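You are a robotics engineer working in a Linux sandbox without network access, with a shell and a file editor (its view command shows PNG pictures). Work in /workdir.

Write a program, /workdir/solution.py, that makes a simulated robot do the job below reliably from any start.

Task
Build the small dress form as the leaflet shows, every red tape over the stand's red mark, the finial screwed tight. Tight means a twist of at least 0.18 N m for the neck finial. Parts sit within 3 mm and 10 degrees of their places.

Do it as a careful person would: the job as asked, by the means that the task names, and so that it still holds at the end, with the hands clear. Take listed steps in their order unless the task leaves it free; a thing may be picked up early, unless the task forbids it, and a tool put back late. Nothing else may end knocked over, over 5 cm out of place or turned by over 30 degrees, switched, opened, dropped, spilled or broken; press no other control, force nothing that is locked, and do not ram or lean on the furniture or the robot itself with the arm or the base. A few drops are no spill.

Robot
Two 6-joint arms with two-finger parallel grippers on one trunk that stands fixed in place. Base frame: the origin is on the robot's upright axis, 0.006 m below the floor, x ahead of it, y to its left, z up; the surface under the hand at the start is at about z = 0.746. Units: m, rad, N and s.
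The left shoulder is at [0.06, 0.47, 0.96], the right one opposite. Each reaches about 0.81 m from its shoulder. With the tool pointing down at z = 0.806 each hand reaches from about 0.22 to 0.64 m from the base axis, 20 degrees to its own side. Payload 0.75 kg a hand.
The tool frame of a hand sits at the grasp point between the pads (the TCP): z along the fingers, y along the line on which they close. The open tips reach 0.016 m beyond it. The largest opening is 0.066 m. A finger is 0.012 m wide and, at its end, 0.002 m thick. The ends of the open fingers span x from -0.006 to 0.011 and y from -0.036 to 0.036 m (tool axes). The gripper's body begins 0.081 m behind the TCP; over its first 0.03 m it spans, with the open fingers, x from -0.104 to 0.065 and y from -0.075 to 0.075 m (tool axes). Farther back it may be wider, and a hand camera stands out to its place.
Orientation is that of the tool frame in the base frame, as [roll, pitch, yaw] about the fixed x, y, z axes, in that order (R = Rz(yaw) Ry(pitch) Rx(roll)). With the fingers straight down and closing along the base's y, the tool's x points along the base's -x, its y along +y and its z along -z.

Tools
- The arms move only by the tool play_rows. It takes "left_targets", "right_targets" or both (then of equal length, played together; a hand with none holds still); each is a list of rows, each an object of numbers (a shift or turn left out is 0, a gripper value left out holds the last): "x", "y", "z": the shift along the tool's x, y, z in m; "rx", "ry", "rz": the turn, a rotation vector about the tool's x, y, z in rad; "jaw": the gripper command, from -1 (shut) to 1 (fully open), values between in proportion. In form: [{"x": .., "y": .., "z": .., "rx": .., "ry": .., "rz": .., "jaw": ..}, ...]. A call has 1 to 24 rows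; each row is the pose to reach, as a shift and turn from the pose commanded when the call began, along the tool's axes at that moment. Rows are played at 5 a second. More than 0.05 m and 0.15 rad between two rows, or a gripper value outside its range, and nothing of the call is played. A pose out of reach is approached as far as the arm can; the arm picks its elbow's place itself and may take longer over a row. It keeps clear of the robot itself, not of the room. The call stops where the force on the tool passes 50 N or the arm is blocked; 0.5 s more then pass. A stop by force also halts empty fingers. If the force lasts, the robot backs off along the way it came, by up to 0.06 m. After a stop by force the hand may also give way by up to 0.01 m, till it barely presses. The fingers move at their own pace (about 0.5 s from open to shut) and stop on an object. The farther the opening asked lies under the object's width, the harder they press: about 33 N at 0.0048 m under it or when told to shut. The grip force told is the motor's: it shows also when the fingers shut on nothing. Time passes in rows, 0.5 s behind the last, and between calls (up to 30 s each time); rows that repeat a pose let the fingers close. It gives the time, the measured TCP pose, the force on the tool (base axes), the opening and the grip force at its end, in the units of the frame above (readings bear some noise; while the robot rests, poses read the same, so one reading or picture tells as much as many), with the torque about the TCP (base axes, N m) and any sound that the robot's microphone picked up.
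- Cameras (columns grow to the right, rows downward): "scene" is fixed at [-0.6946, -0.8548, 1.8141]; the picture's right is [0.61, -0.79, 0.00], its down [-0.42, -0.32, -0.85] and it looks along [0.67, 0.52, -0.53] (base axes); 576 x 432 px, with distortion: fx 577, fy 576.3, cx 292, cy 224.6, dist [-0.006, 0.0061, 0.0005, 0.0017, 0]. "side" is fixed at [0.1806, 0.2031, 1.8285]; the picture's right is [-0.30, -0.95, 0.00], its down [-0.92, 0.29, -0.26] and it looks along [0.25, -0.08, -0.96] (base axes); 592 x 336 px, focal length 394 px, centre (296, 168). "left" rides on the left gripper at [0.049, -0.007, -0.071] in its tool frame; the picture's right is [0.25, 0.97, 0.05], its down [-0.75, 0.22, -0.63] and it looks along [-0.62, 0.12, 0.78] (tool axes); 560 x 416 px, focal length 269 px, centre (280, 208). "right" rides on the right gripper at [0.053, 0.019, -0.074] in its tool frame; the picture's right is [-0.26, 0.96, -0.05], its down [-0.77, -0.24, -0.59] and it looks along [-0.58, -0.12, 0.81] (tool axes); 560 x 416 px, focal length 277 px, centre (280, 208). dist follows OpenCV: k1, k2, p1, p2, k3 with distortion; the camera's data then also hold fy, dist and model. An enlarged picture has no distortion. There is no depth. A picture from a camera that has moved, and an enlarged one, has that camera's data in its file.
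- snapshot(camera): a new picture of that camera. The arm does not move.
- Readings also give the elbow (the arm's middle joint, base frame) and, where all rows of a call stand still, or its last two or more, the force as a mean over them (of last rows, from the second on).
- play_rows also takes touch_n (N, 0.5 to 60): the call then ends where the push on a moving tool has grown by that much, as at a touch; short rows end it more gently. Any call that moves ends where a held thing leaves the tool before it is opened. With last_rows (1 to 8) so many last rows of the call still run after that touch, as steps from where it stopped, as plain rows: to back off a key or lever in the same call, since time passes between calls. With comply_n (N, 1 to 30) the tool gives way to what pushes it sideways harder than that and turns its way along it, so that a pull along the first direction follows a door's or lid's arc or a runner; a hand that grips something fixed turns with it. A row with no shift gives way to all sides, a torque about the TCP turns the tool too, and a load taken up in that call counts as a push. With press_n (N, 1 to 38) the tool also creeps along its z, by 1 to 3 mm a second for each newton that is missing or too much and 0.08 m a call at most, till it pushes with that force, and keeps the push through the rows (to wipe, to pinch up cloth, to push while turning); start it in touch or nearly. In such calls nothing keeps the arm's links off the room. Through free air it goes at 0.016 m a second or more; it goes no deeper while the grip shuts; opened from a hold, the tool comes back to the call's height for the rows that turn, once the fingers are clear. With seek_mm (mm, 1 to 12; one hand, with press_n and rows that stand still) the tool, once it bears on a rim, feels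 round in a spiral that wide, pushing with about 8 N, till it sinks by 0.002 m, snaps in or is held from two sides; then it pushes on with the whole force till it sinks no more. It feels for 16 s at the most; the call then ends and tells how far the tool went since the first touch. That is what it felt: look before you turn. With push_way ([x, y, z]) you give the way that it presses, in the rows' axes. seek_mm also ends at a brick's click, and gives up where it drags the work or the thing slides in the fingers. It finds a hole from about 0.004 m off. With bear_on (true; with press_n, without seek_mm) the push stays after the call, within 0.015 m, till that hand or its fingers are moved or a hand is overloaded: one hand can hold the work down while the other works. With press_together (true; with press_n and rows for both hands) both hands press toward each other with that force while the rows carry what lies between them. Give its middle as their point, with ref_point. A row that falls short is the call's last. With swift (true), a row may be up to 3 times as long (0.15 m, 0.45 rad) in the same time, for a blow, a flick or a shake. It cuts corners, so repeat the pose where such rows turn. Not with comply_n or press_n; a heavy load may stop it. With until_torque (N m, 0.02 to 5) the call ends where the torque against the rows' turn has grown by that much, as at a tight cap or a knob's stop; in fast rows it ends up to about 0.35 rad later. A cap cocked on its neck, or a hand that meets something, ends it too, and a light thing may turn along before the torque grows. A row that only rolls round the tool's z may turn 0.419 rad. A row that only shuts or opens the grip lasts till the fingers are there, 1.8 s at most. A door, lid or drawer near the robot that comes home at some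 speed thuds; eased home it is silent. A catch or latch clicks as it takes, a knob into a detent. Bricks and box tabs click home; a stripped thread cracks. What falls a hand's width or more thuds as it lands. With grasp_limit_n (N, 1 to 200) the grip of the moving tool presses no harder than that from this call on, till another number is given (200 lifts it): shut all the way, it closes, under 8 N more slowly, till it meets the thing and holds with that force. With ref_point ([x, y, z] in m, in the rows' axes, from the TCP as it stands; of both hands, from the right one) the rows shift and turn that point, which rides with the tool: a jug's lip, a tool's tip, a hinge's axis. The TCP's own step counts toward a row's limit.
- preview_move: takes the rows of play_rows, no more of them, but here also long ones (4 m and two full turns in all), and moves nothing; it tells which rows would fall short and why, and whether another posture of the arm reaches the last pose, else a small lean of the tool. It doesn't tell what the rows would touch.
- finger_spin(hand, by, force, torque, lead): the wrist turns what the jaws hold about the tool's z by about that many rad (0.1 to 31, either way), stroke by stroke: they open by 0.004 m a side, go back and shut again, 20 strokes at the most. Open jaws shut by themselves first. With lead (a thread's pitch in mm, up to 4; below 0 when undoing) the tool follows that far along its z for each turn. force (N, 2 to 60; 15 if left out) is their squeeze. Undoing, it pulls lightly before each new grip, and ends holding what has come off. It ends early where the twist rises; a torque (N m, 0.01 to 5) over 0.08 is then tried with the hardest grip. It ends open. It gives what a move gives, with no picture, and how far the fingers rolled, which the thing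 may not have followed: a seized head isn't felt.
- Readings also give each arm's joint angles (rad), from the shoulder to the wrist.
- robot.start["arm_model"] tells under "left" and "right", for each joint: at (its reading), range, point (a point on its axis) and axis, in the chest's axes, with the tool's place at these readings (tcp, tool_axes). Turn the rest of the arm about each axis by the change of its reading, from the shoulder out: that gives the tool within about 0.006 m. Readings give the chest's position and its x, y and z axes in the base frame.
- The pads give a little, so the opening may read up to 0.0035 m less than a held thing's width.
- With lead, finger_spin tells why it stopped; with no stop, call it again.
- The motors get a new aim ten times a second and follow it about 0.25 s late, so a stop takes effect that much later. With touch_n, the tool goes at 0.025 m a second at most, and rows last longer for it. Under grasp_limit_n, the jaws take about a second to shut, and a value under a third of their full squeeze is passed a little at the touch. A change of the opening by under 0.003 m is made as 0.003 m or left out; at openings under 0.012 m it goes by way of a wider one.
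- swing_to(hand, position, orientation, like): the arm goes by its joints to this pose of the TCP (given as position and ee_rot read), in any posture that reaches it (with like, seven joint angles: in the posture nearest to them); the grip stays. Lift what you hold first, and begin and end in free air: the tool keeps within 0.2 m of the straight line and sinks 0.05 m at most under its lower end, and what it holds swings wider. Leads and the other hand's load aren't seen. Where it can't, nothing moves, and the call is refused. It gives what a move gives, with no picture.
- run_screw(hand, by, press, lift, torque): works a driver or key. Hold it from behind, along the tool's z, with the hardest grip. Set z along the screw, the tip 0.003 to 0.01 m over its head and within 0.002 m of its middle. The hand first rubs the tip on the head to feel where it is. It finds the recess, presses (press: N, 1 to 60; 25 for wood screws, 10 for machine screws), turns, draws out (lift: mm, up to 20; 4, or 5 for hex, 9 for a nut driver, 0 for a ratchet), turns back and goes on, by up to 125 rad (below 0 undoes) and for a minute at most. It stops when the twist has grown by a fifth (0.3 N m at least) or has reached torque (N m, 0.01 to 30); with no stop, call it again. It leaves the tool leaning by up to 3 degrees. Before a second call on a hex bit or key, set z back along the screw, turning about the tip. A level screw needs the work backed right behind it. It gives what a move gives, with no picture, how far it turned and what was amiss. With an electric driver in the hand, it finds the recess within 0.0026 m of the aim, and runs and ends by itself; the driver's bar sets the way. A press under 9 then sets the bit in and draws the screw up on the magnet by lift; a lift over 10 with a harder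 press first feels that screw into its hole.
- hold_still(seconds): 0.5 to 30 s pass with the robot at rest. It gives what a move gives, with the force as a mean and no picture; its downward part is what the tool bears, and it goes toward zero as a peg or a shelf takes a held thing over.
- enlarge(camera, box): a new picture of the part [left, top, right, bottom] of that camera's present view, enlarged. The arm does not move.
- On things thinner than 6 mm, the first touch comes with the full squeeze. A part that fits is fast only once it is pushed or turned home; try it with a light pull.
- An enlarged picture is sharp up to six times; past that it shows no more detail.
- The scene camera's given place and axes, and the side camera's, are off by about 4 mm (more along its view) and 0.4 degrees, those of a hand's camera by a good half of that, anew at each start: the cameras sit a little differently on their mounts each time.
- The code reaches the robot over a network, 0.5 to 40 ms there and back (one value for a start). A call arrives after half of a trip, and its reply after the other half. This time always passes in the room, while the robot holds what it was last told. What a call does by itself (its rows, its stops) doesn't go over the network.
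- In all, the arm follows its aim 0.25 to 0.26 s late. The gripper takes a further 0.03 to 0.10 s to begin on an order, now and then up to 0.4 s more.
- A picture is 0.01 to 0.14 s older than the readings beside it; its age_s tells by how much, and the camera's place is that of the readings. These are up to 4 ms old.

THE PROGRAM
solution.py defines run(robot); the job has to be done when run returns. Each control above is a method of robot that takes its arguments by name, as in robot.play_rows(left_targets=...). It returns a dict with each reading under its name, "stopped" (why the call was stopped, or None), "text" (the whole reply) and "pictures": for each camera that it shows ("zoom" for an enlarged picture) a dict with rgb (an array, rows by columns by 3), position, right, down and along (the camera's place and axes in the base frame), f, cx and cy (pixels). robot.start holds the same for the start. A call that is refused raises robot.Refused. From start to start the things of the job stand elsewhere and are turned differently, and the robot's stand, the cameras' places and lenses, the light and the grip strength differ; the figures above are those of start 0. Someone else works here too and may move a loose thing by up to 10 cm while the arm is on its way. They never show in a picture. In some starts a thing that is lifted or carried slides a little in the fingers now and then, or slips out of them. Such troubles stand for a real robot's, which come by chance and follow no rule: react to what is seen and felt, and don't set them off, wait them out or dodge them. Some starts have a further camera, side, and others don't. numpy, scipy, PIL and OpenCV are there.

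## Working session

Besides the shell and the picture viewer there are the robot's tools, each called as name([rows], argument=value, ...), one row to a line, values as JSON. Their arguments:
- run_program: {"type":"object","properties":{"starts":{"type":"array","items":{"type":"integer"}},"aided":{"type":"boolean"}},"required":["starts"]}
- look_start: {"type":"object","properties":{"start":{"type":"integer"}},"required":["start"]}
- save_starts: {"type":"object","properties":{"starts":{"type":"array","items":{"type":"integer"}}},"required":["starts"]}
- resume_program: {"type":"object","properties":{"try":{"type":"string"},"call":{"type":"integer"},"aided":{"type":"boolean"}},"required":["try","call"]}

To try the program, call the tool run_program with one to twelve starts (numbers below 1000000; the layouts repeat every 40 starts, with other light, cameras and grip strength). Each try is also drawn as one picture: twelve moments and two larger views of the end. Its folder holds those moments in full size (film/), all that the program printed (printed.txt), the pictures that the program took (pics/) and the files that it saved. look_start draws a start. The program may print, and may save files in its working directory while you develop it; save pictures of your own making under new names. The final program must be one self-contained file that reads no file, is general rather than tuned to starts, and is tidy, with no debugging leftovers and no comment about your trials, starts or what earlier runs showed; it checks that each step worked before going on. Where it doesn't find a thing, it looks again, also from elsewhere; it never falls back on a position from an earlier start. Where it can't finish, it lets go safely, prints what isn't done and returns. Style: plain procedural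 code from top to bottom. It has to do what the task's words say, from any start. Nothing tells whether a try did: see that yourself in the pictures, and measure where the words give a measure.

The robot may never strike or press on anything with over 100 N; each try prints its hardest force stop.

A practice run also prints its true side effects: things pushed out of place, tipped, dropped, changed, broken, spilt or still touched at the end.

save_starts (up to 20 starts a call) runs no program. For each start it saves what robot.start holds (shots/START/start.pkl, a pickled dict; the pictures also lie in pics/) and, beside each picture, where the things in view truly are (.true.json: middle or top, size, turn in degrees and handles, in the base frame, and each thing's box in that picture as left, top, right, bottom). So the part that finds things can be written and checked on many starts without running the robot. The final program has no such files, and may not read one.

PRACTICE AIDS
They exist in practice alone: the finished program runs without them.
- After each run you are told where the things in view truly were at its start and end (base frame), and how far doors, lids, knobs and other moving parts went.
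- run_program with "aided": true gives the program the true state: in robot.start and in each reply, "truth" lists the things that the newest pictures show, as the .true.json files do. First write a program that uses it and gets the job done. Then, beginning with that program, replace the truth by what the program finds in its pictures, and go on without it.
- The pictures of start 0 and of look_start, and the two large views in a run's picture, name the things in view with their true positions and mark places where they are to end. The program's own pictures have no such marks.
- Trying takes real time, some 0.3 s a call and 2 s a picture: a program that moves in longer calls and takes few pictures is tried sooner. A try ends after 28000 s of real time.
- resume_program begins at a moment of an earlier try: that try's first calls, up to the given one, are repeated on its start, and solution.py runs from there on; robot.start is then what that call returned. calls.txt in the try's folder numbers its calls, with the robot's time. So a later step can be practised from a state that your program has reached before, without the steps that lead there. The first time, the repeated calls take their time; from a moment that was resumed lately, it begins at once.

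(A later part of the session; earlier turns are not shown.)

```bash
cd /workdir; cat src/10_const.py src/60_move.py; cat dev/hooks.py dev/t10.py dev/t13.py dev/lib.py
```

```text
UP = np.array([0.0, 0.0, 1.0])

# The arms: shoulder places, link lengths and joint ranges.
HANDS = ("left", "right")
OTHER = {"left": "right", "right": "left"}
SIDE = {"left": 1, "right": -1}
SHOULDER = {hand: np.array([0.06, 0.47 * SIDE[hand], 0.96]) for hand in HANDS}
UPPER_ARM, UPPER_ARM_SLANT = np.hypot(0.3, 0.05955), np.arctan2(0.05955, 0.3)
FOREARM, HAND_LENGTH = 0.3, 0.1997
JOINT_LOW = np.array([-3.054, -1.815, 0.035, -3.054, -1.8326, -3.054])
JOINT_HIGH = np.array([3.054, 1.2217, 3.107, 3.054, 2.199, 3.054])
HOME = np.array([-0.2, -0.6, 1.8, 0.2, 1.8, -1.8])
LEVERS = np.array([0.45, 0.45, 0.35, 0.22, 0.22, 0.18])
# A joint's aim has to lead it by SAG, and by FRICTION more in the way it is to move; the second rows count per m of reach.
SAG = np.array([[0, -0.002, -0.006, 0, 0, 0], [0, -0.059, 0, 0, 0, 0]])
FRICTION = np.array([[0.0015, 0.008, 0.0045, 0.0008, 0.0025, 0.0015], [0, 0.027, 0, 0, 0, 0]])
FULL_OPENING, PAD_MIDDLE = 0.066, 0.0025

# The gripper in its tool frame, in mm. A finger is given by sections (z, x from, x to, y from, y to) outward of its pad.
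FINGER_SECTIONS = [(17, -4, 11, 0, 3), (-35, -19, 25, 1, 24), (-44, -22, 31, 2, 28), (-53, -20, 26, 2, 28), (-72, -14, 22, 3, 28)]
FINGER = np.array([[(x, y, s[0]) for x in s[1:3] for y in s[3:]] for s in FINGER_SECTIONS]) / 1000

# Balls (x, y, z, radius) that cover a finger, and the rest of the hand.
FINGER_BALLS = np.array([(-2, 1, 14, 2), (9, 1, 14, 2), (-3, 5, 1, 6), (10, 5, 1, 6), (-5, 8, -14, 9), (12, 8, -14, 9), (-7, 12, -30, 12),
                         (13, 12, -30, 12), (-9, 15, -45, 14), (18, 15, -45, 14), (4, 17, -63, 17)]) / 1000
HAND_BALLS = np.array([(4, y, -90, 22) for y in (-61, -37, -12, 12, 37, 61)] + [(55, y, -79, 13) for y in (-15, 0, 15)]
                      + [(x, y, z, 20) for x, z in ((-93, -109), (-73, -118)) for y in (-10, 10)]
                      + [(35, 0, -85, 9), (-48, 0, -120, 14), (-8, 0, -117, 32), (0, 0, -158, 33), (0, 0, -200, 38)]) / 1000
LINK_RADIUS = 0.04
DECK_FRONT, DECK_TOP = 0.175, 0.835

# What is calibrated, in one vector: each arm's joint offsets, camera mount and foot, the table's height, the parts' scale.
OFFSETS = {"left": slice(0, 6), "right": slice(18, 24)}
MOUNT = {"left": slice(6, 12), "right": slice(24, 30)}
FOOT = {"left": slice(12, 18), "right": slice(30, 36)}
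TABLE, SCALE = 36, 37
PRIOR = np.r_[np.zeros(36), 0.746, 1.0]
PRIOR_SPREAD = np.r_[np.tile(np.repeat([0.008, 0.045, 0.003, 0.005, 0.005, 0.004], 3), 2), 0.02, 0.06]

# The map of the room: cells of this size, from this corner on.
CELL = 0.008
MAP_CORNER, MAP_CELLS = np.array([-0.1, -0.9]), (145, 225, 64)
TALLEST_THING = 0.29

# Where the left hand looks from at first (x, y, heading, dip); the right one mirrors it.
SURVEY = [(0.22, 0.40, 0, 95), (0.33, 0.30, 0, 75), (0.33, 0.36, -90, 85), (0.36, 0.17, -150, 100), (0.34, 0.10, -30, 80),
          (0.38, 0.15, 80, 100)]
SURVEY_HEIGHT = 1.10

# The straight way in to a grip, the lift after it, and the height over the rod's tip at which a part arrives.
APPROACH, LIFT, HOVER = 0.07, 0.05, 0.025
# What a new grip costs in planning, and how far the stand may creep while the parts are put on.
NEW_GRIP, DRIFT = 1.0, 0.014
# The shifts by which a part feels for the rod's tip, in turn.
PECKS = np.array([(radius * np.cos(a), radius * np.sin(a), 0) for radius, count in ((0, 1), (0.0022, 5), (0.0045, 9))
                  for a in np.arange(count) * 4 * np.pi / count])
# The hand's turn in one stroke on the finial, and the twist beyond that of free running at which it is left.
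STROKE, TIGHT = 3.0, 0.245


# ---------------------------------------------------------------- moving

def steps_between(A, B, shift, turn):
    twist = twist_between(A, B)
    count = int(max(norm(twist[:3]) / shift, norm(twist[3:]) / turn)) + 1
    return [nudged(A, twist * (k + 1) / count) for k in range(count)]


def lose(job, name, near):
    """Notes that a thing has to be searched for round a point, and breaks the present step off."""
    job["places"].pop(name, None)
    job["mounted"] = [other for other in job["mounted"] if other != name]
    job["lost"][name] = near
    raise Setback(f"the {name} is not where it should be")


def play(job, hand, aims, jaws=None, **options):
    """Plays the aims as rows. False where the robot stopped short of them."""
    poses = [job["aim"][hand]]
    for aim in aims:
        poses += steps_between(poses[-1], aim, 0.048, 0.145)
    jaw = {} if jaws is None else {"jaw": float(np.clip(2 * jaws / FULL_OPENING - 1, -1, 1))}
    for part in np.array_split(poses[1:], (len(poses) + 22) // 24):
        rows = [dict(zip(("x", "y", "z", "rx", "ry", "rz"), twist_between(np.eye(4), step).tolist()), **jaw)
                for step in inverse(job["aim"][hand]) @ part]
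        reply = job["readings"] = job["robot"].play_rows(**{hand + "_targets": rows}, **options)
        short = reply["stopped"] or any("out of reach" in key for key in reply)
        job["aim"][hand] = read_pose(reply, hand) if short else part[-1]
        if job["held"][hand] and opening(job, hand) < 0.011:
            (name, _), job["held"][hand] = job["held"][hand], None
            lose(job, name, tool_pose(job, hand)[:3, 3])
        if short:
            return False
    return True


def follow(job, hand, path, free=True, **options):
    """Leads the joints along a path. In free air, what they miss at its end trims the next move."""
    aims, last = [], joints(job, hand)
    for q in path:
        T, elbow, wrist, _ = links(hand, q)
        reach = ((T[:3, 3] + elbow + wrist) / 3 - SHOULDER[hand])[:2] @ unit((wrist - SHOULDER[hand])[:2])
        way = job["way"][hand] = np.clip(job["way"][hand] + (q - last) / 0.0015, -1, 1)
        aims.append(forward(hand, q + job["trim"][hand] + np.array([1, reach]) @ (SAG + FRICTION * way)))
        last = q
    if not play(job, hand, aims + aims[-1:], **options):
        return False
    if free:
        job["trim"][hand] = np.clip(0.9 * job["trim"][hand] + 0.6 * (last - joints(job, hand)), -0.03, 0.03)
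    return True


def go_straight(job, hand, T, step=0.012, **options):
    poses = np.array(steps_between(tool_pose(job, hand), T, step, 8 * step))
    return follow(job, hand, joints_for(job, hand, poses), **options)


def settle(job, hand, T, tolerance):
    """Creeps up on a pose close by till the readings agree with it."""
    for _ in range(8):
        miss = twist_between(tool_pose(job, hand), T)
        if norm(miss * [1, 1, 0.6, 0.04, 0.04, 0.04]) < tolerance:
            return True
        if not follow(job, hand, [joints_for(job, hand, T)]):
            return False
    return norm(miss[:3]) < 3 * tolerance


def set_jaws(job, hand, width):
    play(job, hand, [job["aim"][hand]], jaws=width)


def joint_line(a, b, step):
    return np.linspace(a, b, int(norm((b - a) * LEVERS) / step) + 2)[1:]


def way_out(job, hand, q):
    """Joint angles that lead from q into ever freer air."""
    way = [q]
    for size in (0.02, 0.02, 0.03, 0.04, 0.05, 0.07):
        tries = np.clip(way[-1] + unit(job["random"].normal(size=(60, 6))) * size / LEVERS, JOINT_LOW + 0.06, JOINT_HIGH - 0.06)
        way.append(tries[np.argmax(slack(job, hand, tries) + 0.1 * forward(hand, tries)[:, 2, 3] + np.minimum(joint_room(tries), 0))])
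    return np.array(way[1:])


def find_way(job, hand, goal, margin):
    """Corners of a short way to the goal that keeps off everything, or None. Ways are checked only when they are the shortest."""
    ends = np.array([joints(job, hand), goal])
    tools = forward(hand, ends)
    stops = [backward(hand, raised(backed(tools, back), up)) for back in (0, 0.06, 0.14) for up in (0.03, 0.1, 0.2, 0.3)]
    spread = job["random"].normal(0, [0.5, 0.5, 0.4, 0.4, 0.4, 0.4], (100, 6)) - [0, 0.4, 0, 0, 0, 0]
    stops = np.concatenate(stops + [way_out(job, hand, q) for q in ends] + [[HOME], np.linspace(*ends, 100) + spread])
    stops = np.r_[ends, stops[(joint_room(stops) > 0) & (slack(job, hand, stops) > 0.01)]]
    cost = norm((stops[:, None] - stops) * LEVERS) + 0.02
    at_ends, checked = slack(job, hand, ends) - 0.004, set()
    while True:
        length, before = dijkstra(cost, indices=1, return_predecessors=True)
        if np.isinf(length[0]):
            return None
        way = [0]
        while way[-1] != 1:
            way.append(before[way[-1]])
        for a, b in sorted(set(zip(way, way[1:])) - checked):
            line = joint_line(stops[a], stops[b], 0.01)
            needed = np.minimum(margin, (at_ends + 6 * margin * norm((line[:, None] - ends) * LEVERS)).min(1))
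            if (slack(job, hand, line) < needed).any():
                cost[a, b] = cost[b, a] = np.inf
                break
            checked.add((a, b))
        else:
            return stops[way]


def go(job, hand, goal):
    """Takes the arm to these joint angles, round whatever is in the way."""
    for margin in (0.025, 0.02, 0.015):
        way = find_way(job, hand, goal, margin)
        if way is not None:
            path = np.concatenate([joint_line(a, b, 0.024) for a, b in zip(way, way[1:])])
            return follow(job, hand, path) or norm((joints(job, hand) - goal) * LEVERS) < 0.03
    return False


def park(job, hand):
    """Folds the arm at its own side, with its camera on the table. The closing swing makes its aim known exactly."""
    if not go(job, hand, HOME) and not go(job, hand, HOME):
        raise Setback(f"the {hand} arm cannot fold away")
    aim = job["aim"][hand]
    job["readings"] = job["robot"].swing_to(hand=hand, position=aim[:3, 3].tolist(), like=np.insert(HOME, 2, 0).tolist(),
                                            orientation=Rotation.from_matrix(aim[:3, :3]).as_euler("xyz").tolist())


def use(job, hand):
    """Gives the work space to this hand."""
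    if norm((joints(job, OTHER[hand]) - HOME) * LEVERS) > 0.05:
        park(job, OTHER[hand])


def travel(job, hand, T):
    use(job, hand)
    if not go(job, hand, joints_for(job, hand, T)):
        raise Setback(f"the {hand} hand finds no free way")


def rise(job, hand):
    """Lifts the hand straight up above everything, leaning it outward where the arm needs that."""
    T = tool_pose(job, hand)
    outward = unit(np.cross(T[:3, 3] - SHOULDER[hand], UP))
    goals = np.array([nudged(T, np.r_[UP * (SURVEY_HEIGHT - 0.02 - T[2, 3]), outward * lean]) for lean in np.arange(0, 0.8, 0.05)])
    go_straight(job, hand, goals[np.argmax(joint_room(joints_for(job, hand, goals)) > 0)], 0.02, free=False, jaws=FULL_OPENING)
trace('survey','find','make_sure_of','take','set_down','thread_on','screw_on','slide_stand','clear_space','clear_hands','hold_stand','hand_over')
DEV['ims']=[]; DEV['rec']={}
import copy
def rec(job,*a): DEV['rec'][DEV['n']+1]=copy.deepcopy((a,dict({k:job[k] for k in('model','places','mounted','held','lost')},readings={k:v for k,v in job['readings'].items() if k not in('pictures','truth')})))
_fit=fit_shape
def fit_shape(view,*a):
    f=_fit(view,*a)
    if f and (DEV.get('view') is not view or f['score']>DEV['fit']['score']): DEV['view'],DEV['fit']=view,f
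    return f
def keep(text):
    if DEV.get('view') is None: return ()
    DEV['ims'].append(draw(DEV['view'],DEV['fit'],240,'%d %s'%(DEV['n'],text))); return round(DEV['fit']['score'],2),round(DEV['fit']['share'],2)
_lf=look_for
def look_for(job,hand,name,T,*a):
    DEV['view']=None; rec(job,'look_for',hand,name,T,*a); v,f=_lf(job,hand,name,T,*a); log('look',DEV['n'],hand,name,bool(f),*keep('c'),*(('off',(twist_between(T,f['T'])*np.repeat([1000,57.3],3)).round(1),'err',err(job,name,pose(rot_z(yaw_of(f['T'])),f['T'][:3,3]),False)) if f else ('missing',is_missing(job,v,name,T)))); return v,f
_sih=see_in_hand
def see_in_hand(job,hand,name,T,*a):
    DEV['view']=None; rec(job,'see_in_hand',hand,name,T,*a); r=_sih(job,hand,name,T,*a); log('in hand',DEV['n'],name,*keep('h'),'opening',opening(job,hand),*(('NONE',) if r is None else ('moved',(twist_between(T,r)*np.repeat([1000,57.3],3)).round(1),'err',err(job,name,r,False)))); return r
_lower=lower
def lower(job,hand,goal,height,step):
    n=job['held'][hand][0]
    if step==0.0015:
        a,b=err(job,n,held_pose(job,hand)),err(job,'stand',job['places']['stand'])
        if len(a): log('AT TIP',n,hand,'true miss',(held_pose(job,hand)[:2,3]-job['places']['stand'][:2,3])*1000-a[:2]+b[:2],'yaw',round(a[3]-b[3],1)*(n not in ROUND))
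    r=_lower(job,hand,goal,height,step); log('lower %.0f (tip%+.0f) lag %.1f'%(height*1000,(height-rod_above(job,n))*1000,(r-height)*1000),(held_pose(job,hand)[:2,3]-goal[:2,3])*1000,job['readings'][hand+'_ft_force']); return r
_turn=turn_finial
def turn_finial(job,hand,finial,step,free):
    q=joints(job,hand)[5]; g=(tool_pose(job,hand)[:3,3]-finial[:3,3])*1000; r=_turn(job,hand,finial,step,free); t=tru(job,'finial')
    log('STROKE',DEV['n'],'%.2f'%abs(q-joints(job,hand)[5]),'above %.1f'%((finial[2,3]-seat(job,'finial')[2,3])*1000),'free',free,'felt',(r*100).round().astype(int)[-16:],opening(job,hand),'z %.1f'%g[2],*((t['centre'],t['yaw'],DEV['T'][LONG['stand']]['yaw']) if t else ())); return r
_cs=choose_slide
def choose_slide(job):
    r=_cs(job); log('SLIDE',r[0],job['places']['stand'][:2,3]*1000,np.degrees(yaw_of(job['places']['stand'])),'to',r[2][:2,3]*1000,np.degrees(yaw_of(r[2])),r[4]); return r
_ms=measure_stand
def measure_stand(job,hand):
    _ms(job,hand); log('STAND',job['places']['stand'][:2,3]*1000,np.degrees(yaw_of(job['places']['stand'])))
_hs=hold_stand
def hold_stand(job,hand,m):
    a=tru(job,'stand'); r=_hs(job,hand,m); f=job['readings'][hand+'_ft_force']; b=tru(job,'stand'); log('HOLD',r,f,(carry(tool_pose(job,hand),FINGER[0].mean(0))-np.r_[m[:2],job['model'][TABLE]])*1000,*((np.subtract(b['centre'],a['centre'])*1000,b['tilt']) if a else ())); return r
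_ns=next_step
def next_step(job):
    DEV['step']=DEV.get('step',0)+1; dump(job,'job%d.pkl'%(DEV['n'] if DEV['step']>1 else 0))
    try: return _ns(job)
    except Setback as e: log('SETBACK',DEV['n'],e); print('setback:',e); raise
def sheets():
    I=DEV['ims']; pickle.dump([cv2.imencode('.jpg',i)[1] for i in I],open('fits.pkl','wb')); pickle.dump(DEV['rec'],open('rec.pkl','wb'))
_nj=new_job
def new_job(robot):
    job=_nj(Spy(robot)); job['side']='side' in robot.start['pictures']; DEV['job']=job; return job
_note=note
def note(job,view,fit):
    _note(job,view,fit); n=fit['name']
    if n in job['toppled']: DEV['view'],DEV['fit']=view,fit; t=tru(job,n); log('TOPPLED',DEV['n'],n,*keep('t'),'tilt',np.degrees(np.arccos(fit['T'][2,2])),'up',fit['T'][2,:3],'mid',carry(fit['T'],UP*MESH[n]['height']/2)*1000,*((t['centre'],t['tilt']) if t else ()))
_cso=choose_stopover
def choose_stopover(job,hand,s):
    r=_cso(job,hand,s); log('STOPOVER',*(() if r is None else (r[:3,3]*1000,'slant',np.degrees(np.arccos(min(r[2,2],1)))))); return r
_run=run
def run(robot):
    try: _run(robot)
    except Exception: log(traceback.format_exc()); print('CRASH',traceback.format_exc()[-200:])
    dump(DEV['job']); sheets()
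_take=take; DEV['dropped']={'hip'}
def take(job,hand,name,tool):
    _take(job,hand,name,tool)
    if name in DEV['dropped']: return
    DEV['dropped'].add(name); rng=np.random.default_rng(int(job['readings']['time_s']*10))
    places,_=stopovers(job,name); s=places[:,:3,3]; free=np.minimum(gaps(job,s+0.01*UP),sample_map(job['table'],s)); s=s[free.argmax()]
    T=pose(Rotation.random(1500,rng).as_matrix(),s+(0.026 if name in ROUND else 0.04 if name=='neck' else 0.075)*UP); up=(T@job['held'][hand][1])[:,2,2]
    c=effort(job,hand,name,[T,backed(T,0.07)])+3*abs(up-rng.choice([0,0,-1]))
    travel(job,hand,T[c.argmin()]); log('DROP',name,up[c.argmin()]); release(job,hand,name); back_off(job,hand); lose(job,name,s)
_run=run
def run(robot):
    try: _run(robot)
    except Exception: log(traceback.format_exc()); print('CRASH',traceback.format_exc()[-200:])
    dump(DEV['job']); sheets()
import glob,os
exec(''.join(open(f).read() for f in sorted(glob.glob('/workdir/src/*.py'))+['/workdir/dev/dbg.py']))
from common import truth,start,pics,PARTS
from mont import mont
import json,sys
np.set_printoptions(linewidth=200,suppress=True,precision=2)
NOM=np.array([[120,120,250],[32,32,45],[82,53.5,45],[72.2,48.6,41],[74,51.9,38],[80,46.7,33],[30,27.55,19],[25.1,25.1,28]])/1000
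def true_scale(s):
    T=truth(s%40); S=np.array([T[n]['size'] for n in PARTS]); return (S*NOM).sum()/(NOM**2).sum()
def mkview(p):
    return dict(T=picture_pose(p),f=p['f'],c=np.array([p['cx'],p['cy']])-0.5,rgb=p['rgb'].astype(np.float32),hidden=np.zeros(p['rgb'].shape[:2],bool),stacked=False)
def fileview(f):
    p=json.load(open(f[:-4]+'.json')); p['rgb']=cv2.imread(f)[:,:,::-1]; return mkview(p)
def loadjob(run,name='job.pkl'):
    import gzip; j=pickle.load(gzip.open(f'/workdir/runs/{run}/{name}','rb')); j['room']=j['room'].astype(float); j.setdefault('clearance',1.0); j.setdefault('toppled',set()); return j
```

```bash
cd /workdir; grep -nE "DROP|TOPPLED|SETBACK|STOPOVER" runs/041_start98/log.txt | cut -c1-220 | tail -22; echo; grep -nE "DROP|TOPPLED|SETBACK|STOPOVER|column" runs/041_start13/log.txt | cut -c1-200 | tail -50; ls runs/041_start98 runs/041_start13
```

```text
67:  STOPOVER [ 443.8  -165.69  742.56] slant 4.5837
102: DROP waist -0.1366
103: SETBACK 339 the waist is not where it should be
105:  TOPPLED 347 waist 0.85 1.0 tilt 91.3009 up [-0.05  1.   -0.02] mid [442.14  -6.5  761.25] [0.444, -0.007, 0.761] 92
108:  TOPPLED 354 waist 0.96 0.94 tilt 91.8043 up [-0.06  1.   -0.03] mid [442.39  -7.02 762.12] [0.444, -0.007, 0.761] 92
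112:  STOPOVER
117:  STOPOVER [372.46  10.1  773.69] slant 90.0
119: SETBACK 388 the waist is not where it should be
121:  TOPPLED 392 waist 0.85 0.79 tilt 91.5369 up [-0.02  1.   -0.03] mid [345.72  51.36 761.19] [0.347, 0.05, 0.761] 92
122: SETBACK 392 the waist cannot be reached
123: SETBACK 392 the waist cannot be reached
124: SETBACK 392 the waist cannot be reached
125: SETBACK 392 the waist cannot be reached
126: SETBACK 392 the waist cannot be reached
127: SETBACK 392 the waist cannot be reached
128: SETBACK 392 the waist cannot be reached
129: SETBACK 392 the waist cannot be reached
130: SETBACK 392 the waist cannot be reached
131: SETBACK 392 the waist cannot be reached
132: SETBACK 392 the waist cannot be reached
133: SETBACK 392 the waist cannot be reached
134: SETBACK 392 the waist cannot be reached

18: > take left column call 201 t 204 cpu 44
19:  look 204 left column True 0.96 1.0 off [ 0.6  0.6 -1.6 -0.   0.1 -0.5] err [ 7.1 -1.7  0.4  0.   0. ]
21: SETBACK 210 the column is not where it should be
22: > find column call 210 t 221 cpu 44
23: > take left column call 221 t 226 cpu 46
24:  look 224 left column True 0.84 1.0 off [-1.1 -0.  -0.  -0.3  0.3 -3.2] err [ 6.8 -1.5 -0.2  0.   0. ]
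26: SETBACK 229 the column is not where it should be
27: > find column call 229 t 241 cpu 46
28: > take left column call 235 t 246 cpu 48
29:  look 238 left column True 0.88 1.0 off [ 0.8 -0.3 -0.  -0.2 -0.1 -5.8] err [ 7.5 -1.6 -0.1  0.   0. ]
30:  in hand 243 column 0.84 1.0 opening 0.0521 moved [-0.9  0.1 -0.5 -0.2 -0.1 -0. ] err [ 6.5 -1.3 -0.6  0.   0. ]
31:  in hand 246 column 0.9 1.0 opening 0.0263 moved [ 0.7 -0.5  0.7  0.   0.   0. ] err [ 6.9 -1.9  0.3  0.   0. ]
34: SETBACK 249 the left hand finds no free way
40:  in hand 254 column 0.95 1.0 opening 0.0263 moved [ 0.1 -0.   0.3  0.  -0.1 -0. ] err [ 5.9 -1.9  0.5  0.   5. ]
43:  in hand 257 column 0.95 1.0 opening 0.0263 moved [-0.3 -0.  -0.4  0.  -0.1 -0. ] err [ 6.3 -1.8 -0.6  0.   1. ]
52:  AT TIP column left true miss [1.98 2.43] yaw 0.0
81:  look 288 left column True 0.87 0.88 off [11.5 10.   0.4 -0.3 -0.  -0.4] err [ 6.1 -2.8  0.4  0.   0. ]
84:  look 291 left column True 0.82 0.9 off [11.7 10.1  0.9 -0.1  0.1 -0.9] err [ 6.2 -2.7  1.   0.   0. ]
87:  look 294 left column True 0.84 0.68 off [11.4 10.7  0.5  0.2  0.  -0.7] err [ 6.  -2.1  0.5  0.   0. ]
89:  look 296 left column True 0.94 0.53 off [11.5 10.8  0.2  0.3 -0.1 -0.2] err [ 6.  -2.   0.2  0.   0. ]
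90: SETBACK 296 the column is not where it should be
91: > find column call 296 t 345 cpu 53
runs/041_start13:
calls.txt
film
film.png
fits.pkl
job.pkl
job0.pkl
job168.pkl
job170.pkl
job201.pkl
job210.pkl
job221.pkl
job229.pkl
job235.pkl
job249.pkl
job296.pkl
log.txt
pics
printed.txt
rec.pkl
solution.py

runs/041_start98:
calls.txt
film
film.png
fits.pkl
job.pkl
job0.pkl
job116.pkl
job129.pkl
job143.pkl
job172.pkl
job185.pkl
job209.pkl
job222.pkl
job232.pkl
job250.pkl
job259.pkl
job288.pkl
job298.pkl
job321.pkl
job339.pkl
job347.pkl
job361.pkl
job388.pkl
job392.pkl
job88.pkl
log.txt
pics
printed.txt
rec.pkl
solution.py
```

```bash
cd /workdir; sed -n 1,95p runs/041_start13/log.txt | cut -c1-200; sed -n 100,122p runs/041_start98/log.txt | cut -c1-200
```

```text
 > clear_hands call 2 t 2 cpu 0
 > survey call 7 t 15 cpu 0
 > make_sure_of neck call 165 t 111 cpu 31
  look 168 right neck True 0.91 1.0 off [ 2.4  0.8 -1.   0.1  0.3 -0.2] err [  5.5  -2.1   1.3 179.6   0. ]
 > make_sure_of waist call 168 t 122 cpu 32
  look 170 right waist True 0.89 1.0 off [ 1.6  0.6 -2.   0.1 -0.  -0.1] err [ 3.7 -1.5  0.  -0.4  0. ]
 > slide_stand call 170 t 127 cpu 33
  SLIDE left [284.39 117.09] 1.85 to [292. 116.] 1.85 set()
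  > clear_space call 170 t 127 cpu 37
  look 176 left stand True 0.81 1.0 off [ 0.5  2.7 -3.1  0.2  0.1  0.1] err [ 5.8 -0.2 -1.2 -0.1  0. ]
  look 179 left stand True 0.96 1.0 off [ 0.1 -1.1 -1.3  0.1  0.  -0. ] err [ 6.  -1.6 -1.6 -0.1  0. ]
  STAND [285.18 118.93] 1.9152
  look 182 right stand True 0.86 0.97 off [-0.5  0.5  0.2  0.1  0.  -0. ] err [ 5.7 -0.6 -0.2 -0.1  0. ]
  look 195 left stand False 0.64 1.0 missing False
  look 198 left stand True 0.93 1.0 off [ 0.2  0.4 -0.4  0.1  0.1 -0.4] err [ 6.4 -1.6 -0.9 -0.4  0. ]
  look 201 left stand True 0.97 1.0 off [ 0.7 -1.1  0.1 -0.   0.1 -0.1] err [ 7.1 -2.7 -0.4 -0.5  0. ]
  STAND [292.56 117.22] 1.6001
 > take left column call 201 t 204 cpu 44
  look 204 left column True 0.96 1.0 off [ 0.6  0.6 -1.6 -0.   0.1 -0.5] err [ 7.1 -1.7  0.4  0.   0. ]
  ODD 208 play_rows {'left hand out of reach, approached as far as the arm can': "row 7 (row 7: the arm would meet the robot's body; short by 0.008 m and 0.0 rad)"}
 SETBACK 210 the column is not where it should be
 > find column call 210 t 221 cpu 44
 > take left column call 221 t 226 cpu 46
  look 224 left column True 0.84 1.0 off [-1.1 -0.  -0.  -0.3  0.3 -3.2] err [ 6.8 -1.5 -0.2  0.   0. ]
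  ODD 227 play_rows {'left hand out of reach, approached as far as the arm can': "row 7 (row 7: the arm would meet the robot's body; short by 0.004 m and 0.0 rad)"}
 SETBACK 229 the column is not where it should be
 > find column call 229 t 241 cpu 46
 > take left column call 235 t 246 cpu 48
  look 238 left column True 0.88 1.0 off [ 0.8 -0.3 -0.  -0.2 -0.1 -5.8] err [ 7.5 -1.6 -0.1  0.   0. ]
  in hand 243 column 0.84 1.0 opening 0.0521 moved [-0.9  0.1 -0.5 -0.2 -0.1 -0. ] err [ 6.5 -1.3 -0.6  0.   0. ]
  in hand 246 column 0.9 1.0 opening 0.0263 moved [ 0.7 -0.5  0.7  0.   0.   0. ] err [ 6.9 -1.9  0.3  0.   0. ]
 ODD 248 play_rows {'the left forearm leant on something, up to 11 N': ''}
 ODD 249 play_rows {'left hand out of reach, approached as far as the arm can': 'row 3 (row 3: joint 2 at its end (1 is at the shoulder); short by 0.007 m and 0.017 rad)', 'the left forearm leant on s
 SETBACK 249 the left hand finds no free way
 > thread_on left call 249 t 273 cpu 50
  ODD 250 play_rows {'the left forearm leant on something, up to 35 N': '', 'hardest press of base, trunk or arm so far': '36 N'}
  ODD 251 play_rows {'hardest press of base, trunk or arm so far': '36 N'}
  ODD 252 play_rows {'hardest press of base, trunk or arm so far': '36 N'}
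  look 253 right stand True 0.92 0.97 off [-1.2  1.1  0.6  0.1  0.   0.2] err [ 5.4 -0.7  0.4 -0.2  0. ]
  in hand 254 column 0.95 1.0 opening 0.0263 moved [ 0.1 -0.   0.3  0.  -0.1 -0. ] err [ 5.9 -1.9  0.5  0.   5. ]
  ODD 255 play_rows {'hardest press of base, trunk or arm so far': '36 N'}
  ODD 256 play_rows {'hardest press of base, trunk or arm so far': '36 N'}
  in hand 257 column 0.95 1.0 opening 0.0263 moved [-0.3 -0.  -0.4  0.  -0.1 -0. ] err [ 6.3 -1.8 -0.6  0.   1. ]
  ODD 258 play_rows {'hardest press of base, trunk or arm so far': '36 N'}
  ODD 259 play_rows {'hardest press of base, trunk or arm so far': '36 N'}
  ODD 260 play_rows {'hardest press of base, trunk or arm so far': '36 N'}
  ODD 261 play_rows {'hardest press of base, trunk or arm so far': '36 N'}
  ODD 262 play_rows {'hardest press of base, trunk or arm so far': '36 N'}
  ODD 263 play_rows {'hardest press of base, trunk or arm so far': '36 N'}
  ODD 264 play_rows {'hardest press of base, trunk or arm so far': '36 N'}
  ODD 265 play_rows {'hardest press of base, trunk or arm so far': '36 N'}
  AT TIP column left true miss [1.98 2.43] yaw 0.0
  ODD 268 play_rows {'hardest press of base, trunk or arm so far': '36 N'}
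  lower 214 (tip-8) lag -0.4 [ 3.46 -1.05] [-2.4, 4.8, 16.8]
  ODD 269 play_rows {'hardest press of base, trunk or arm so far': '36 N'}
  ODD 270 play_rows {'hardest press of base, trunk or arm so far': '36 N'}
  ODD 271 play_rows {'hardest press of base, trunk or arm so far': '36 N'}
  ODD 272 play_rows {'hardest press of base, trunk or arm so far': '36 N'}
  ODD 273 play_rows {'hardest press of base, trunk or arm so far': '36 N'}
  ODD 274 play_rows {'hardest press of base, trunk or arm so far': '36 N'}
  ODD 275 play_rows {'hardest press of base, trunk or arm so far': '36 N'}
  ODD 276 play_rows {'hardest press of base, trunk or arm so far': '36 N'}
  ODD 277 play_rows {'hardest press of base, trunk or arm so far': '36 N'}
  lower 196 (tip-26) lag -16.1 [1.51 1.7 ] [-0.8, -2.3, 3.5]
  ODD 278 play_rows {'hardest press of base, trunk or arm so far': '36 N'}
  lower 177 (tip-45) lag -3.7 [2.45 1.87] [-0.3, -3.0, 3.1]
  ODD 279 play_rows {'hardest press of base, trunk or arm so far': '36 N'}
  lower 137 (tip-85) lag -15.9 [3.04 6.18] [-1.9, 1.4, 4.2]
  ODD 280 play_rows {'hardest press of base, trunk or arm so far': '36 N'}
  lower 97 (tip-125) lag -16.0 [ 5.96 10.31] [0.3, 2.8, 3.3]
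  ODD 281 play_rows {'hardest press of base, trunk or arm so far': '36 N'}
  lower 57 (tip-165) lag -15.2 [ 7.34 12.16] [2.9, -0.1, 1.8]
  ODD 282 play_rows {'hardest press of base, trunk or arm so far': '36 N'}
  lower 17 (tip-205) lag -16.6 [ 6.9  15.46] [-2.2, 3.2, 3.5]
  ODD 283 play_rows {'hardest press of base, trunk or arm so far': '36 N'}
  lower -4 (tip-226) lag 4.3 [12.02 10.29] [-10.1, 15.9, 32.1]
  ODD 284 play_rows {'hardest press of base, trunk or arm so far': '36 N'}
  ODD 285 play_rows {'left hand out of reach, approached as far as the arm can': "row 1 (row 1: the arm can't take that pose from this posture; short by 0.0 m and 0.052 rad)", 'hardest press of base, 
  ODD 286 play_rows {'hardest press of base, trunk or arm so far': '36 N'}
  ODD 287 play_rows {'hardest press of base, trunk or arm so far': '36 N'}
  look 288 left column True 0.87 0.88 off [11.5 10.   0.4 -0.3 -0.  -0.4] err [ 6.1 -2.8  0.4  0.   0. ]
  ODD 289 play_rows {'hardest press of base, trunk or arm so far': '36 N'}
  ODD 290 play_rows {'hardest press of base, trunk or arm so far': '36 N'}
  look 291 left column True 0.82 0.9 off [11.7 10.1  0.9 -0.1  0.1 -0.9] err [ 6.2 -2.7  1.   0.   0. ]
  ODD 292 play_rows {'hardest press of base, trunk or arm so far': '36 N'}
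  ODD 293 play_rows {'hardest press of base, trunk or arm so far': '36 N'}
  look 294 left column True 0.84 0.68 off [11.4 10.7  0.5  0.2  0.  -0.7] err [ 6.  -2.1  0.5  0.   0. ]
  ODD 295 play_rows {'hardest press of base, trunk or arm so far': '36 N'}
  look 296 left column True 0.94 0.53 off [11.5 10.8  0.2  0.3 -0.1 -0.2] err [ 6.  -2.   0.2  0.   0. ]
 SETBACK 296 the column is not where it should be
 > find column call 296 t 345 cpu 53
  ODD 297 play_rows {'hardest press of base, trunk or arm so far': '36 N'}
  ODD 298 play_rows {'hardest press of base, trunk or arm so far': '36 N'}
  ODD 306 play_rows {'hardest press of base, trunk or arm so far': '36 N'}
  ODD 307 play_rows {'hardest press of base, trunk or arm so far': '36 N'}
  in hand 330 waist 0.93 0.9 opening 0.0655 moved [-0.2 -0.   0.2  0.1 -0.1 -0. ] err [-0.3  2.   1.1  0.3  0. ]
  in hand 333 waist 0.95 0.9 opening 0.0407 moved [ 0.8 -1.   0.3  0.   0.1 -0. ] err [-1.   1.3  1.6  0.8  0. ]
 DROP waist -0.1366
 SETBACK 339 the waist is not where it should be
 > find waist call 339 t 586 cpu 56
  TOPPLED 347 waist 0.85 1.0 tilt 91.3009 up [-0.05  1.   -0.02] mid [442.14  -6.5  761.25] [0.444, -0.007, 0.761] 92
 > take right waist call 347 t 604 cpu 61
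  look 353 right waist True 0.96 0.94 off [ 0.2 -0.5  1.1  0.7  0.8  0.1] err [ 3.8 20.8 21.2  0.6 92. ]
  TOPPLED 354 waist 0.96 0.94 tilt 91.8043 up [-0.06  1.   -0.03] mid [442.39  -7.02 762.12] [0.444, -0.007, 0.761] 92
  in hand 358 waist 0.97 0.98 opening 0.0657 moved [ 0.1  0.1 -0.5  0.1 -0.1  0. ] err [-1.1  1.   1.7  0.6 92. ]
  in hand 361 waist 0.95 0.98 opening 0.038 moved [ 0.1 -0.2  0.1 -0.  -0.   0. ] err [-1.5  1.3  2.1  0.2 91. ]
 > set_down right call 361 t 634 cpu 61
  STOPOVER
  > hand_over right call 361 t 634 cpu 62
   in hand 364 waist 0.84 0.98 opening 0.038 moved [-0.1 -0.3 -0.3 -0.   0.   0. ] err [-2.2  0.6  1.8 -0.7 44. ]
   look 367 left waist True 0.67 0.69 off [-0.6 -0.4  0.4 -0.4  0.1  0.1] err [-12.9  -9.3   7.   -0.4  44. ]
   in hand 376 waist 0.68 1.0 opening 0.0367 moved [-0.4  0.9  0.9  0.5  0.5  0.4] err [-3.   1.2  1.9 -0.  44. ]
  STOPOVER [372.46  10.1  773.69] slant 90.0
  in hand 382 waist 0.89 1.0 opening 0.0365 moved [-0.5 -0.6 -0.2 -0.  -0.3 -0.5] err [ -1.6  -0.    0.8 -10.8  90. ]
 SETBACK 388 the waist is not where it should be
 > find waist call 388 t 684 cpu 65
  TOPPLED 392 waist 0.85 0.79 tilt 91.5369 up [-0.02  1.   -0.03] mid [345.72  51.36 761.19] [0.347, 0.05, 0.761] 92
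 SETBACK 392 the waist cannot be reached
```

```bash
cd /workdir; sed -n 255,275p src/70_plan.py; sed -n 1,32p src/80_do.py; cat src/55_map.py | sed -n 60,133p
```

```text
                # The fingers can only turn the heavy foot while it slides.
                stuck = max(abs(turn) - 6 * norm(spot - stand[:3, 3]), 0)
                options.append((cost + 0.5 * abs(turn) + 10 * stuck, np.r_[spot - stand[:3, 3], 0, 0, turn]))
    movable, plans = {name for name in ORDER if name in job["places"] and can_take(job, name, job["places"][name])}, []
    for cost, twist in sorted(options, key=lambda option: option[0]):
        if len(plans) > 20 or cost >= min([np.inf] + [plan[0] for plan in plans]):
            break
        way = np.array([nudged(stand, share * twist) for share in np.linspace(0, 1, 9)])
        cost += 3 * mounting_effort(job, way[-1], ["hip"])
        holding, *hold = best_hold(job, way) if np.isfinite(cost) else (np.inf,)
        if hold:
            hand, hold, (centres, radii) = hold
            hindered = shut_in(job, way[-1])
            cost += holding + NEW_GRIP * len(hindered) + mounting_effort(job, way[-1], ORDER[len(job["mounted"]):-1])
            hindered |= in_the_way(job, centres, radii) | in_the_way(job, way[1:, :3, 3], radius)
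            space = [(*T[:2, 3], radius + 0.04, 1.0) for T in way]
            space += [(*c[:2], r, 1.0) for step in centres for c, r in zip(step, radii) if c[2] - r < stand[2, 3] + 0.06]
            plans += [(cost, hand, hold, way[-1], space, hindered)] * bool(np.isfinite(cost) and hindered <= movable)
    if not plans:
        no_room(job, "no place can be found for the stand")
    return min(plans, key=lambda plan: plan[0])[1:]


# ---------------------------------------------------------------- handling the parts

def see_in_hand(job, hand, name, T):
    """Where a part that should be at T, between the fingers, is seen to be; None if it isn't there."""
    view = look(job, hand, carry(T, UP * MESH[name]["height"] / 2), 0.015 + 1.2 * MESH[name]["radius"])
    scale, tool = job["model"][SCALE], tool_pose(job, hand)
    view.update(hidden=np.zeros_like(view["hidden"]), fingers=(tool, opening(job, hand)))
    fits = [(0.03, fit_shape(view, name, T, scale, STILL_FIT, 0.7)), (0, fit_shape(view, name, T, scale, CLOSE_FIT, 3))]
    if not any(fit and fit["score"] > 0.9 for _, fit in fits):
        swings = tool @ pose(rot_y(np.linspace(-0.48, 0.48, 13)), np.zeros(3)) @ inverse(tool)
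        guesses = [(name, swing @ spun(T, turn)) for swing in swings for turn in (-0.12, 0, 0.12)]
        starts = search_shapes(view, guesses, scale, 0.01, np.exp(np.arange(-3, 4) * 0.04))[:5]
        fits += [(-0.04, fit_shape(view, name, P, scale, CLOSE_FIT, 2)) for _, _, P in starts]
    fits = [(fit["score"] + bonus, fit["T"]) for bonus, fit in fits if fit and fit["score"] > 0.5]
    return max(fits, key=lambda fit: fit[0], default=(0, None))[1]


def check_grip(job, hand):
    """Measures how the part sits in the fingers now. False if it cannot be made out."""
    name = job["held"][hand][0]
    T = see_in_hand(job, hand, name, held_pose(job, hand))
    if T is not None:
        job["held"][hand] = (name, inverse(tool_pose(job, hand)) @ T)
    return T is not None


def back_off(job, hand, distance=APPROACH):
    go_straight(job, hand, backed(tool_pose(job, hand), distance), free=False)
    set_jaws(job, hand, FULL_OPENING)



def part_balls(job, name):
    """Balls that cover a part, in its own frame."""
    mesh = MESH[name]
    across = mesh["rows"][:, 2:].max()
    spread = max(mesh["radius"] - across, 0)
    balls = [(x, 0, z * mesh["height"], across + 0.002) for x in {-spread, spread} for z in (0.25, 0.75)]
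    return np.array(balls) * job["model"][SCALE]


def seat(job, name):
    return raised(job["places"]["stand"], SEAT[name] * job["model"][SCALE])


def standing(job):
    """The poses of the things on the table and on the rod."""
    return {**job["places"], **{name: seat(job, name) for name in job["mounted"] if "stand" in job["places"]}}


def posts(job, name, T):
    """Upright cylinders (x, y, radius, top) that cover a thing."""
    top = carry(T, MESH[name]["V"][:, ::9] * job["model"][SCALE])[..., 2].max()
    if name == "stand":
        return {(*T[:2, 3], MESH[name]["radius"] * job["model"][SCALE], T[2, 3] + 0.01), (*T[:2, 3], 0.006, top)}
    return {(*carry(T, ball[:3])[:2].round(4), ball[3] - 0.002, top) for ball in part_balls(job, name)}


def hand_balls(jaws):
    finger = FINGER_BALLS + [0, jaws / 2, 0, 0]
    return np.r_[HAND_BALLS, finger, finger * [1, -1, 1, 1]]


def arm_balls(job, hand, q, jaws, load=None):
    """Centres and radii of balls that cover the arm, with its load (a part's name and its pose in the tool) last."""
    T, elbow, wrist, _ = links(hand, q + job["model"][OFFSETS[hand]])
    balls = hand_balls(jaws)
    if load:
        held = part_balls(job, load[0])
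        balls = np.r_[balls, np.c_[carry(load[1], held[:, :3]), held[:, 3]]]
    steps = np.linspace(0.15, 1, 7)[:, None]
    centres = np.concatenate([wrist[..., None, :] * (1 - steps) + elbow[..., None, :] * steps,
                              balls[:, :3] @ np.swapaxes(T[..., :3, :3], -1, -2) + T[..., None, :3, 3]], -2)
    return carry(foot_error(job, hand), centres), np.r_[np.full(len(steps), LINK_RADIUS), balls[:, 3]]


def post_gaps(centres, cylinders):
    gap = np.full(centres.shape[:-1], np.inf)
    for x, y, radius, top in cylinders:
        out, above = np.hypot(centres[..., 0] - x, centres[..., 1] - y) - radius, centres[..., 2] - top
        gap = np.minimum(gap, np.where((out > 0) & (above > 0), np.hypot(out, above), np.maximum(out, above)))
    return gap


def gaps(job, centres, skip=()):
    """Distance from each point to the nearest thing, the table's top left aside."""
    cylinders = [post for name, T in standing(job).items() if name not in skip for post in posts(job, name, T)]
    cylinders += [(*at[:2], 0.13, job["model"][TABLE] + 1.1 * MESH[name]["height"]) for name, at in job["lost"].items()]
    cells = np.moveaxis((centres - np.r_[MAP_CORNER, job["model"][TABLE]]) / CELL, -1, 0)
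    return np.minimum(ndimage.map_coordinates(job["room"], cells, order=1, mode="nearest"), post_gaps(centres, cylinders))


def ball_gaps(job, hand, q, jaws, skip):
    """How far each of the arm's balls keeps from the table and the things, and their radii."""
    centres, radii = arm_balls(job, hand, q, jaws)
    return np.minimum(gaps(job, centres, skip), centres[..., 2] - job["model"][TABLE]) - radii, radii


def slack(job, hand, q):
    """How far the arm, with what it holds, would keep from things and the other arm, for joint angles of any leading shape."""
    centres, radii = arm_balls(job, hand, q, opening(job, hand), job["held"][hand])
    others, sizes = arm_balls(job, OTHER[hand], joints(job, OTHER[hand]), opening(job, OTHER[hand]), job["held"][OTHER[hand]])
    apart = (norm(centres[..., None, :] - others) - sizes).min(-1)
    return (np.min([gaps(job, centres), centres[..., 2] - job["model"][TABLE], apart], 0) - radii).min(-1)
```

```bash
cd /workdir; sed -n 244,253p runs/041_start13/calls.txt | cut -c1-200; ls runs/041_start13/film; grep -l "leant" runs/*/log.txt | head -20; grep -c "meet the robot" runs/0{30,31,35}*/log.txt | grep -v ":0"; sed -n 1,58p src/55_map.py
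```

```text
244 260.6 s play_rows
245 262.4 s play_rows
246 262.4 s enlarge
247 267.9 s play_rows
248 272.2 s play_rows
249 273.4 s play_rows
250 278.5 s play_rows
251 282.5 s play_rows
252 286.4 s play_rows
253 286.4 s enlarge
00_0s.png
01_27s.png
02_71s.png
03_95s.png
04_127s.png
05_164s.png
06_227s.png
07_282s.png
08_358s.png
09_451s.png
10_625s.png
11_701s.png
runs/041_start13/log.txt
runs/041_start83/log.txt
runs/035_start37/log.txt:5

# ---------------------------------------------------------------- what is in the way

def cell_centres():
    return MAP_CORNER + CELL * np.indices(MAP_CELLS[:2]).transpose(1, 2, 0)


def sample_map(grid, points):
    return ndimage.map_coordinates(grid, np.moveaxis((points[..., :2] - MAP_CORNER) / CELL, -1, 0), order=1, mode="nearest")


def shows(view, mask, points):
    uv, depth = project(view, points)
    return (depth > 0.02) & inside(view, uv) & lookup(mask, uv)


def table_axes(bare):
    """Unit vectors toward the table's back and along it, from the run of its borders."""
    smooth = ndimage.gaussian_filter(ndimage.binary_fill_holes(bare).astype(float), 3)
    slope = (ndimage.sobel(smooth, 0) + 1j * ndimage.sobel(smooth, 1)) * (cell_centres()[..., 0] > DECK_FRONT + 0.08)
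    angles = np.radians(np.arange(-45, 45))
    angle = max(angles, key=lambda a: (abs(slope) * np.exp(12 * (np.cos(4 * (np.angle(slope) - a)) - 1))).sum())
    return rot_z(angle)[:2, :2].T


def build_map(job):
    """Takes for free only the space through which a camera has seen a bare top, and keeps the distance to the rest."""
    z, xy = job["model"][TABLE], cell_centres()
    views = [dict(view, T=camera_pose(job, view["hand"], view["q"])) for view in job["views"]]
    ground = np.dstack([xy, np.full(xy.shape[:2], z)])
    bare = np.any([shows(view, view["bare"], ground) for view in views], 0)
    for name, T in job["places"].items():
        for x, y, radius, _ in posts(job, name, T):
            bare |= norm(xy - [x, y]) < radius + 0.012
    labels, _ = ndimage.label(ndimage.binary_opening(ndimage.binary_closing(bare, np.ones((3, 3))), iterations=2))
    bare = labels == 1 + np.bincount(labels.ravel())[1:].argmax()
    back, along = table_axes(bare)
    depth, width = xy @ back, xy @ along
    before, behind = depth < depth[bare].min() + 0.025, depth > depth[bare].max() + 0.01
    beside = ~before & ~behind & (width < width[bare].min() + 0.02) & (width > width[bare].min() - 0.4)
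    clear = bare | before
    for view in views:
        zone = (sample_map(beside * 1.0, on_level(view, pixel_grid(view), z)) > 0.5) & ~view["hidden"] & (view["rgb"][..., 1] > 80)
        if zone.sum() > 8000:
            view["bare"] = view["bare"] | like_tint(view, common_tints(tint(view)[zone & ~view["bare"]])[0]) & zone
            clear |= shows(view, view["bare"], ground) & beside
    clear = ndimage.binary_closing(clear, np.ones((3, 3))) | (xy[..., 0] < DECK_FRONT + 0.03)
    heights = CELL * np.arange(MAP_CELLS[2])
    solid = ~clear[..., None] & (heights < TALLEST_THING)
    cells = np.argwhere(solid)
    points = np.r_[MAP_CORNER, z] + CELL * cells
    solid[tuple(cells[np.any([shows(view, view["bare"], points) for view in views], 0)].T)] = False
    labels, _ = ndimage.label(solid)
    solid &= np.isin(labels, labels[..., 0])
    solid |= behind[..., None] | (xy[..., :1] < DECK_FRONT) & (z + heights < DECK_TOP)
    for hand in HANDS:
        solid |= (norm(xy - SHOULDER[hand][:2]) < 0.065)[..., None] & (z + heights < SHOULDER[hand][2] + 0.03)
    job["room"] = (ndimage.distance_transform_edt(~solid) - ndimage.distance_transform_edt(solid) - 0.5 + solid) * CELL
```

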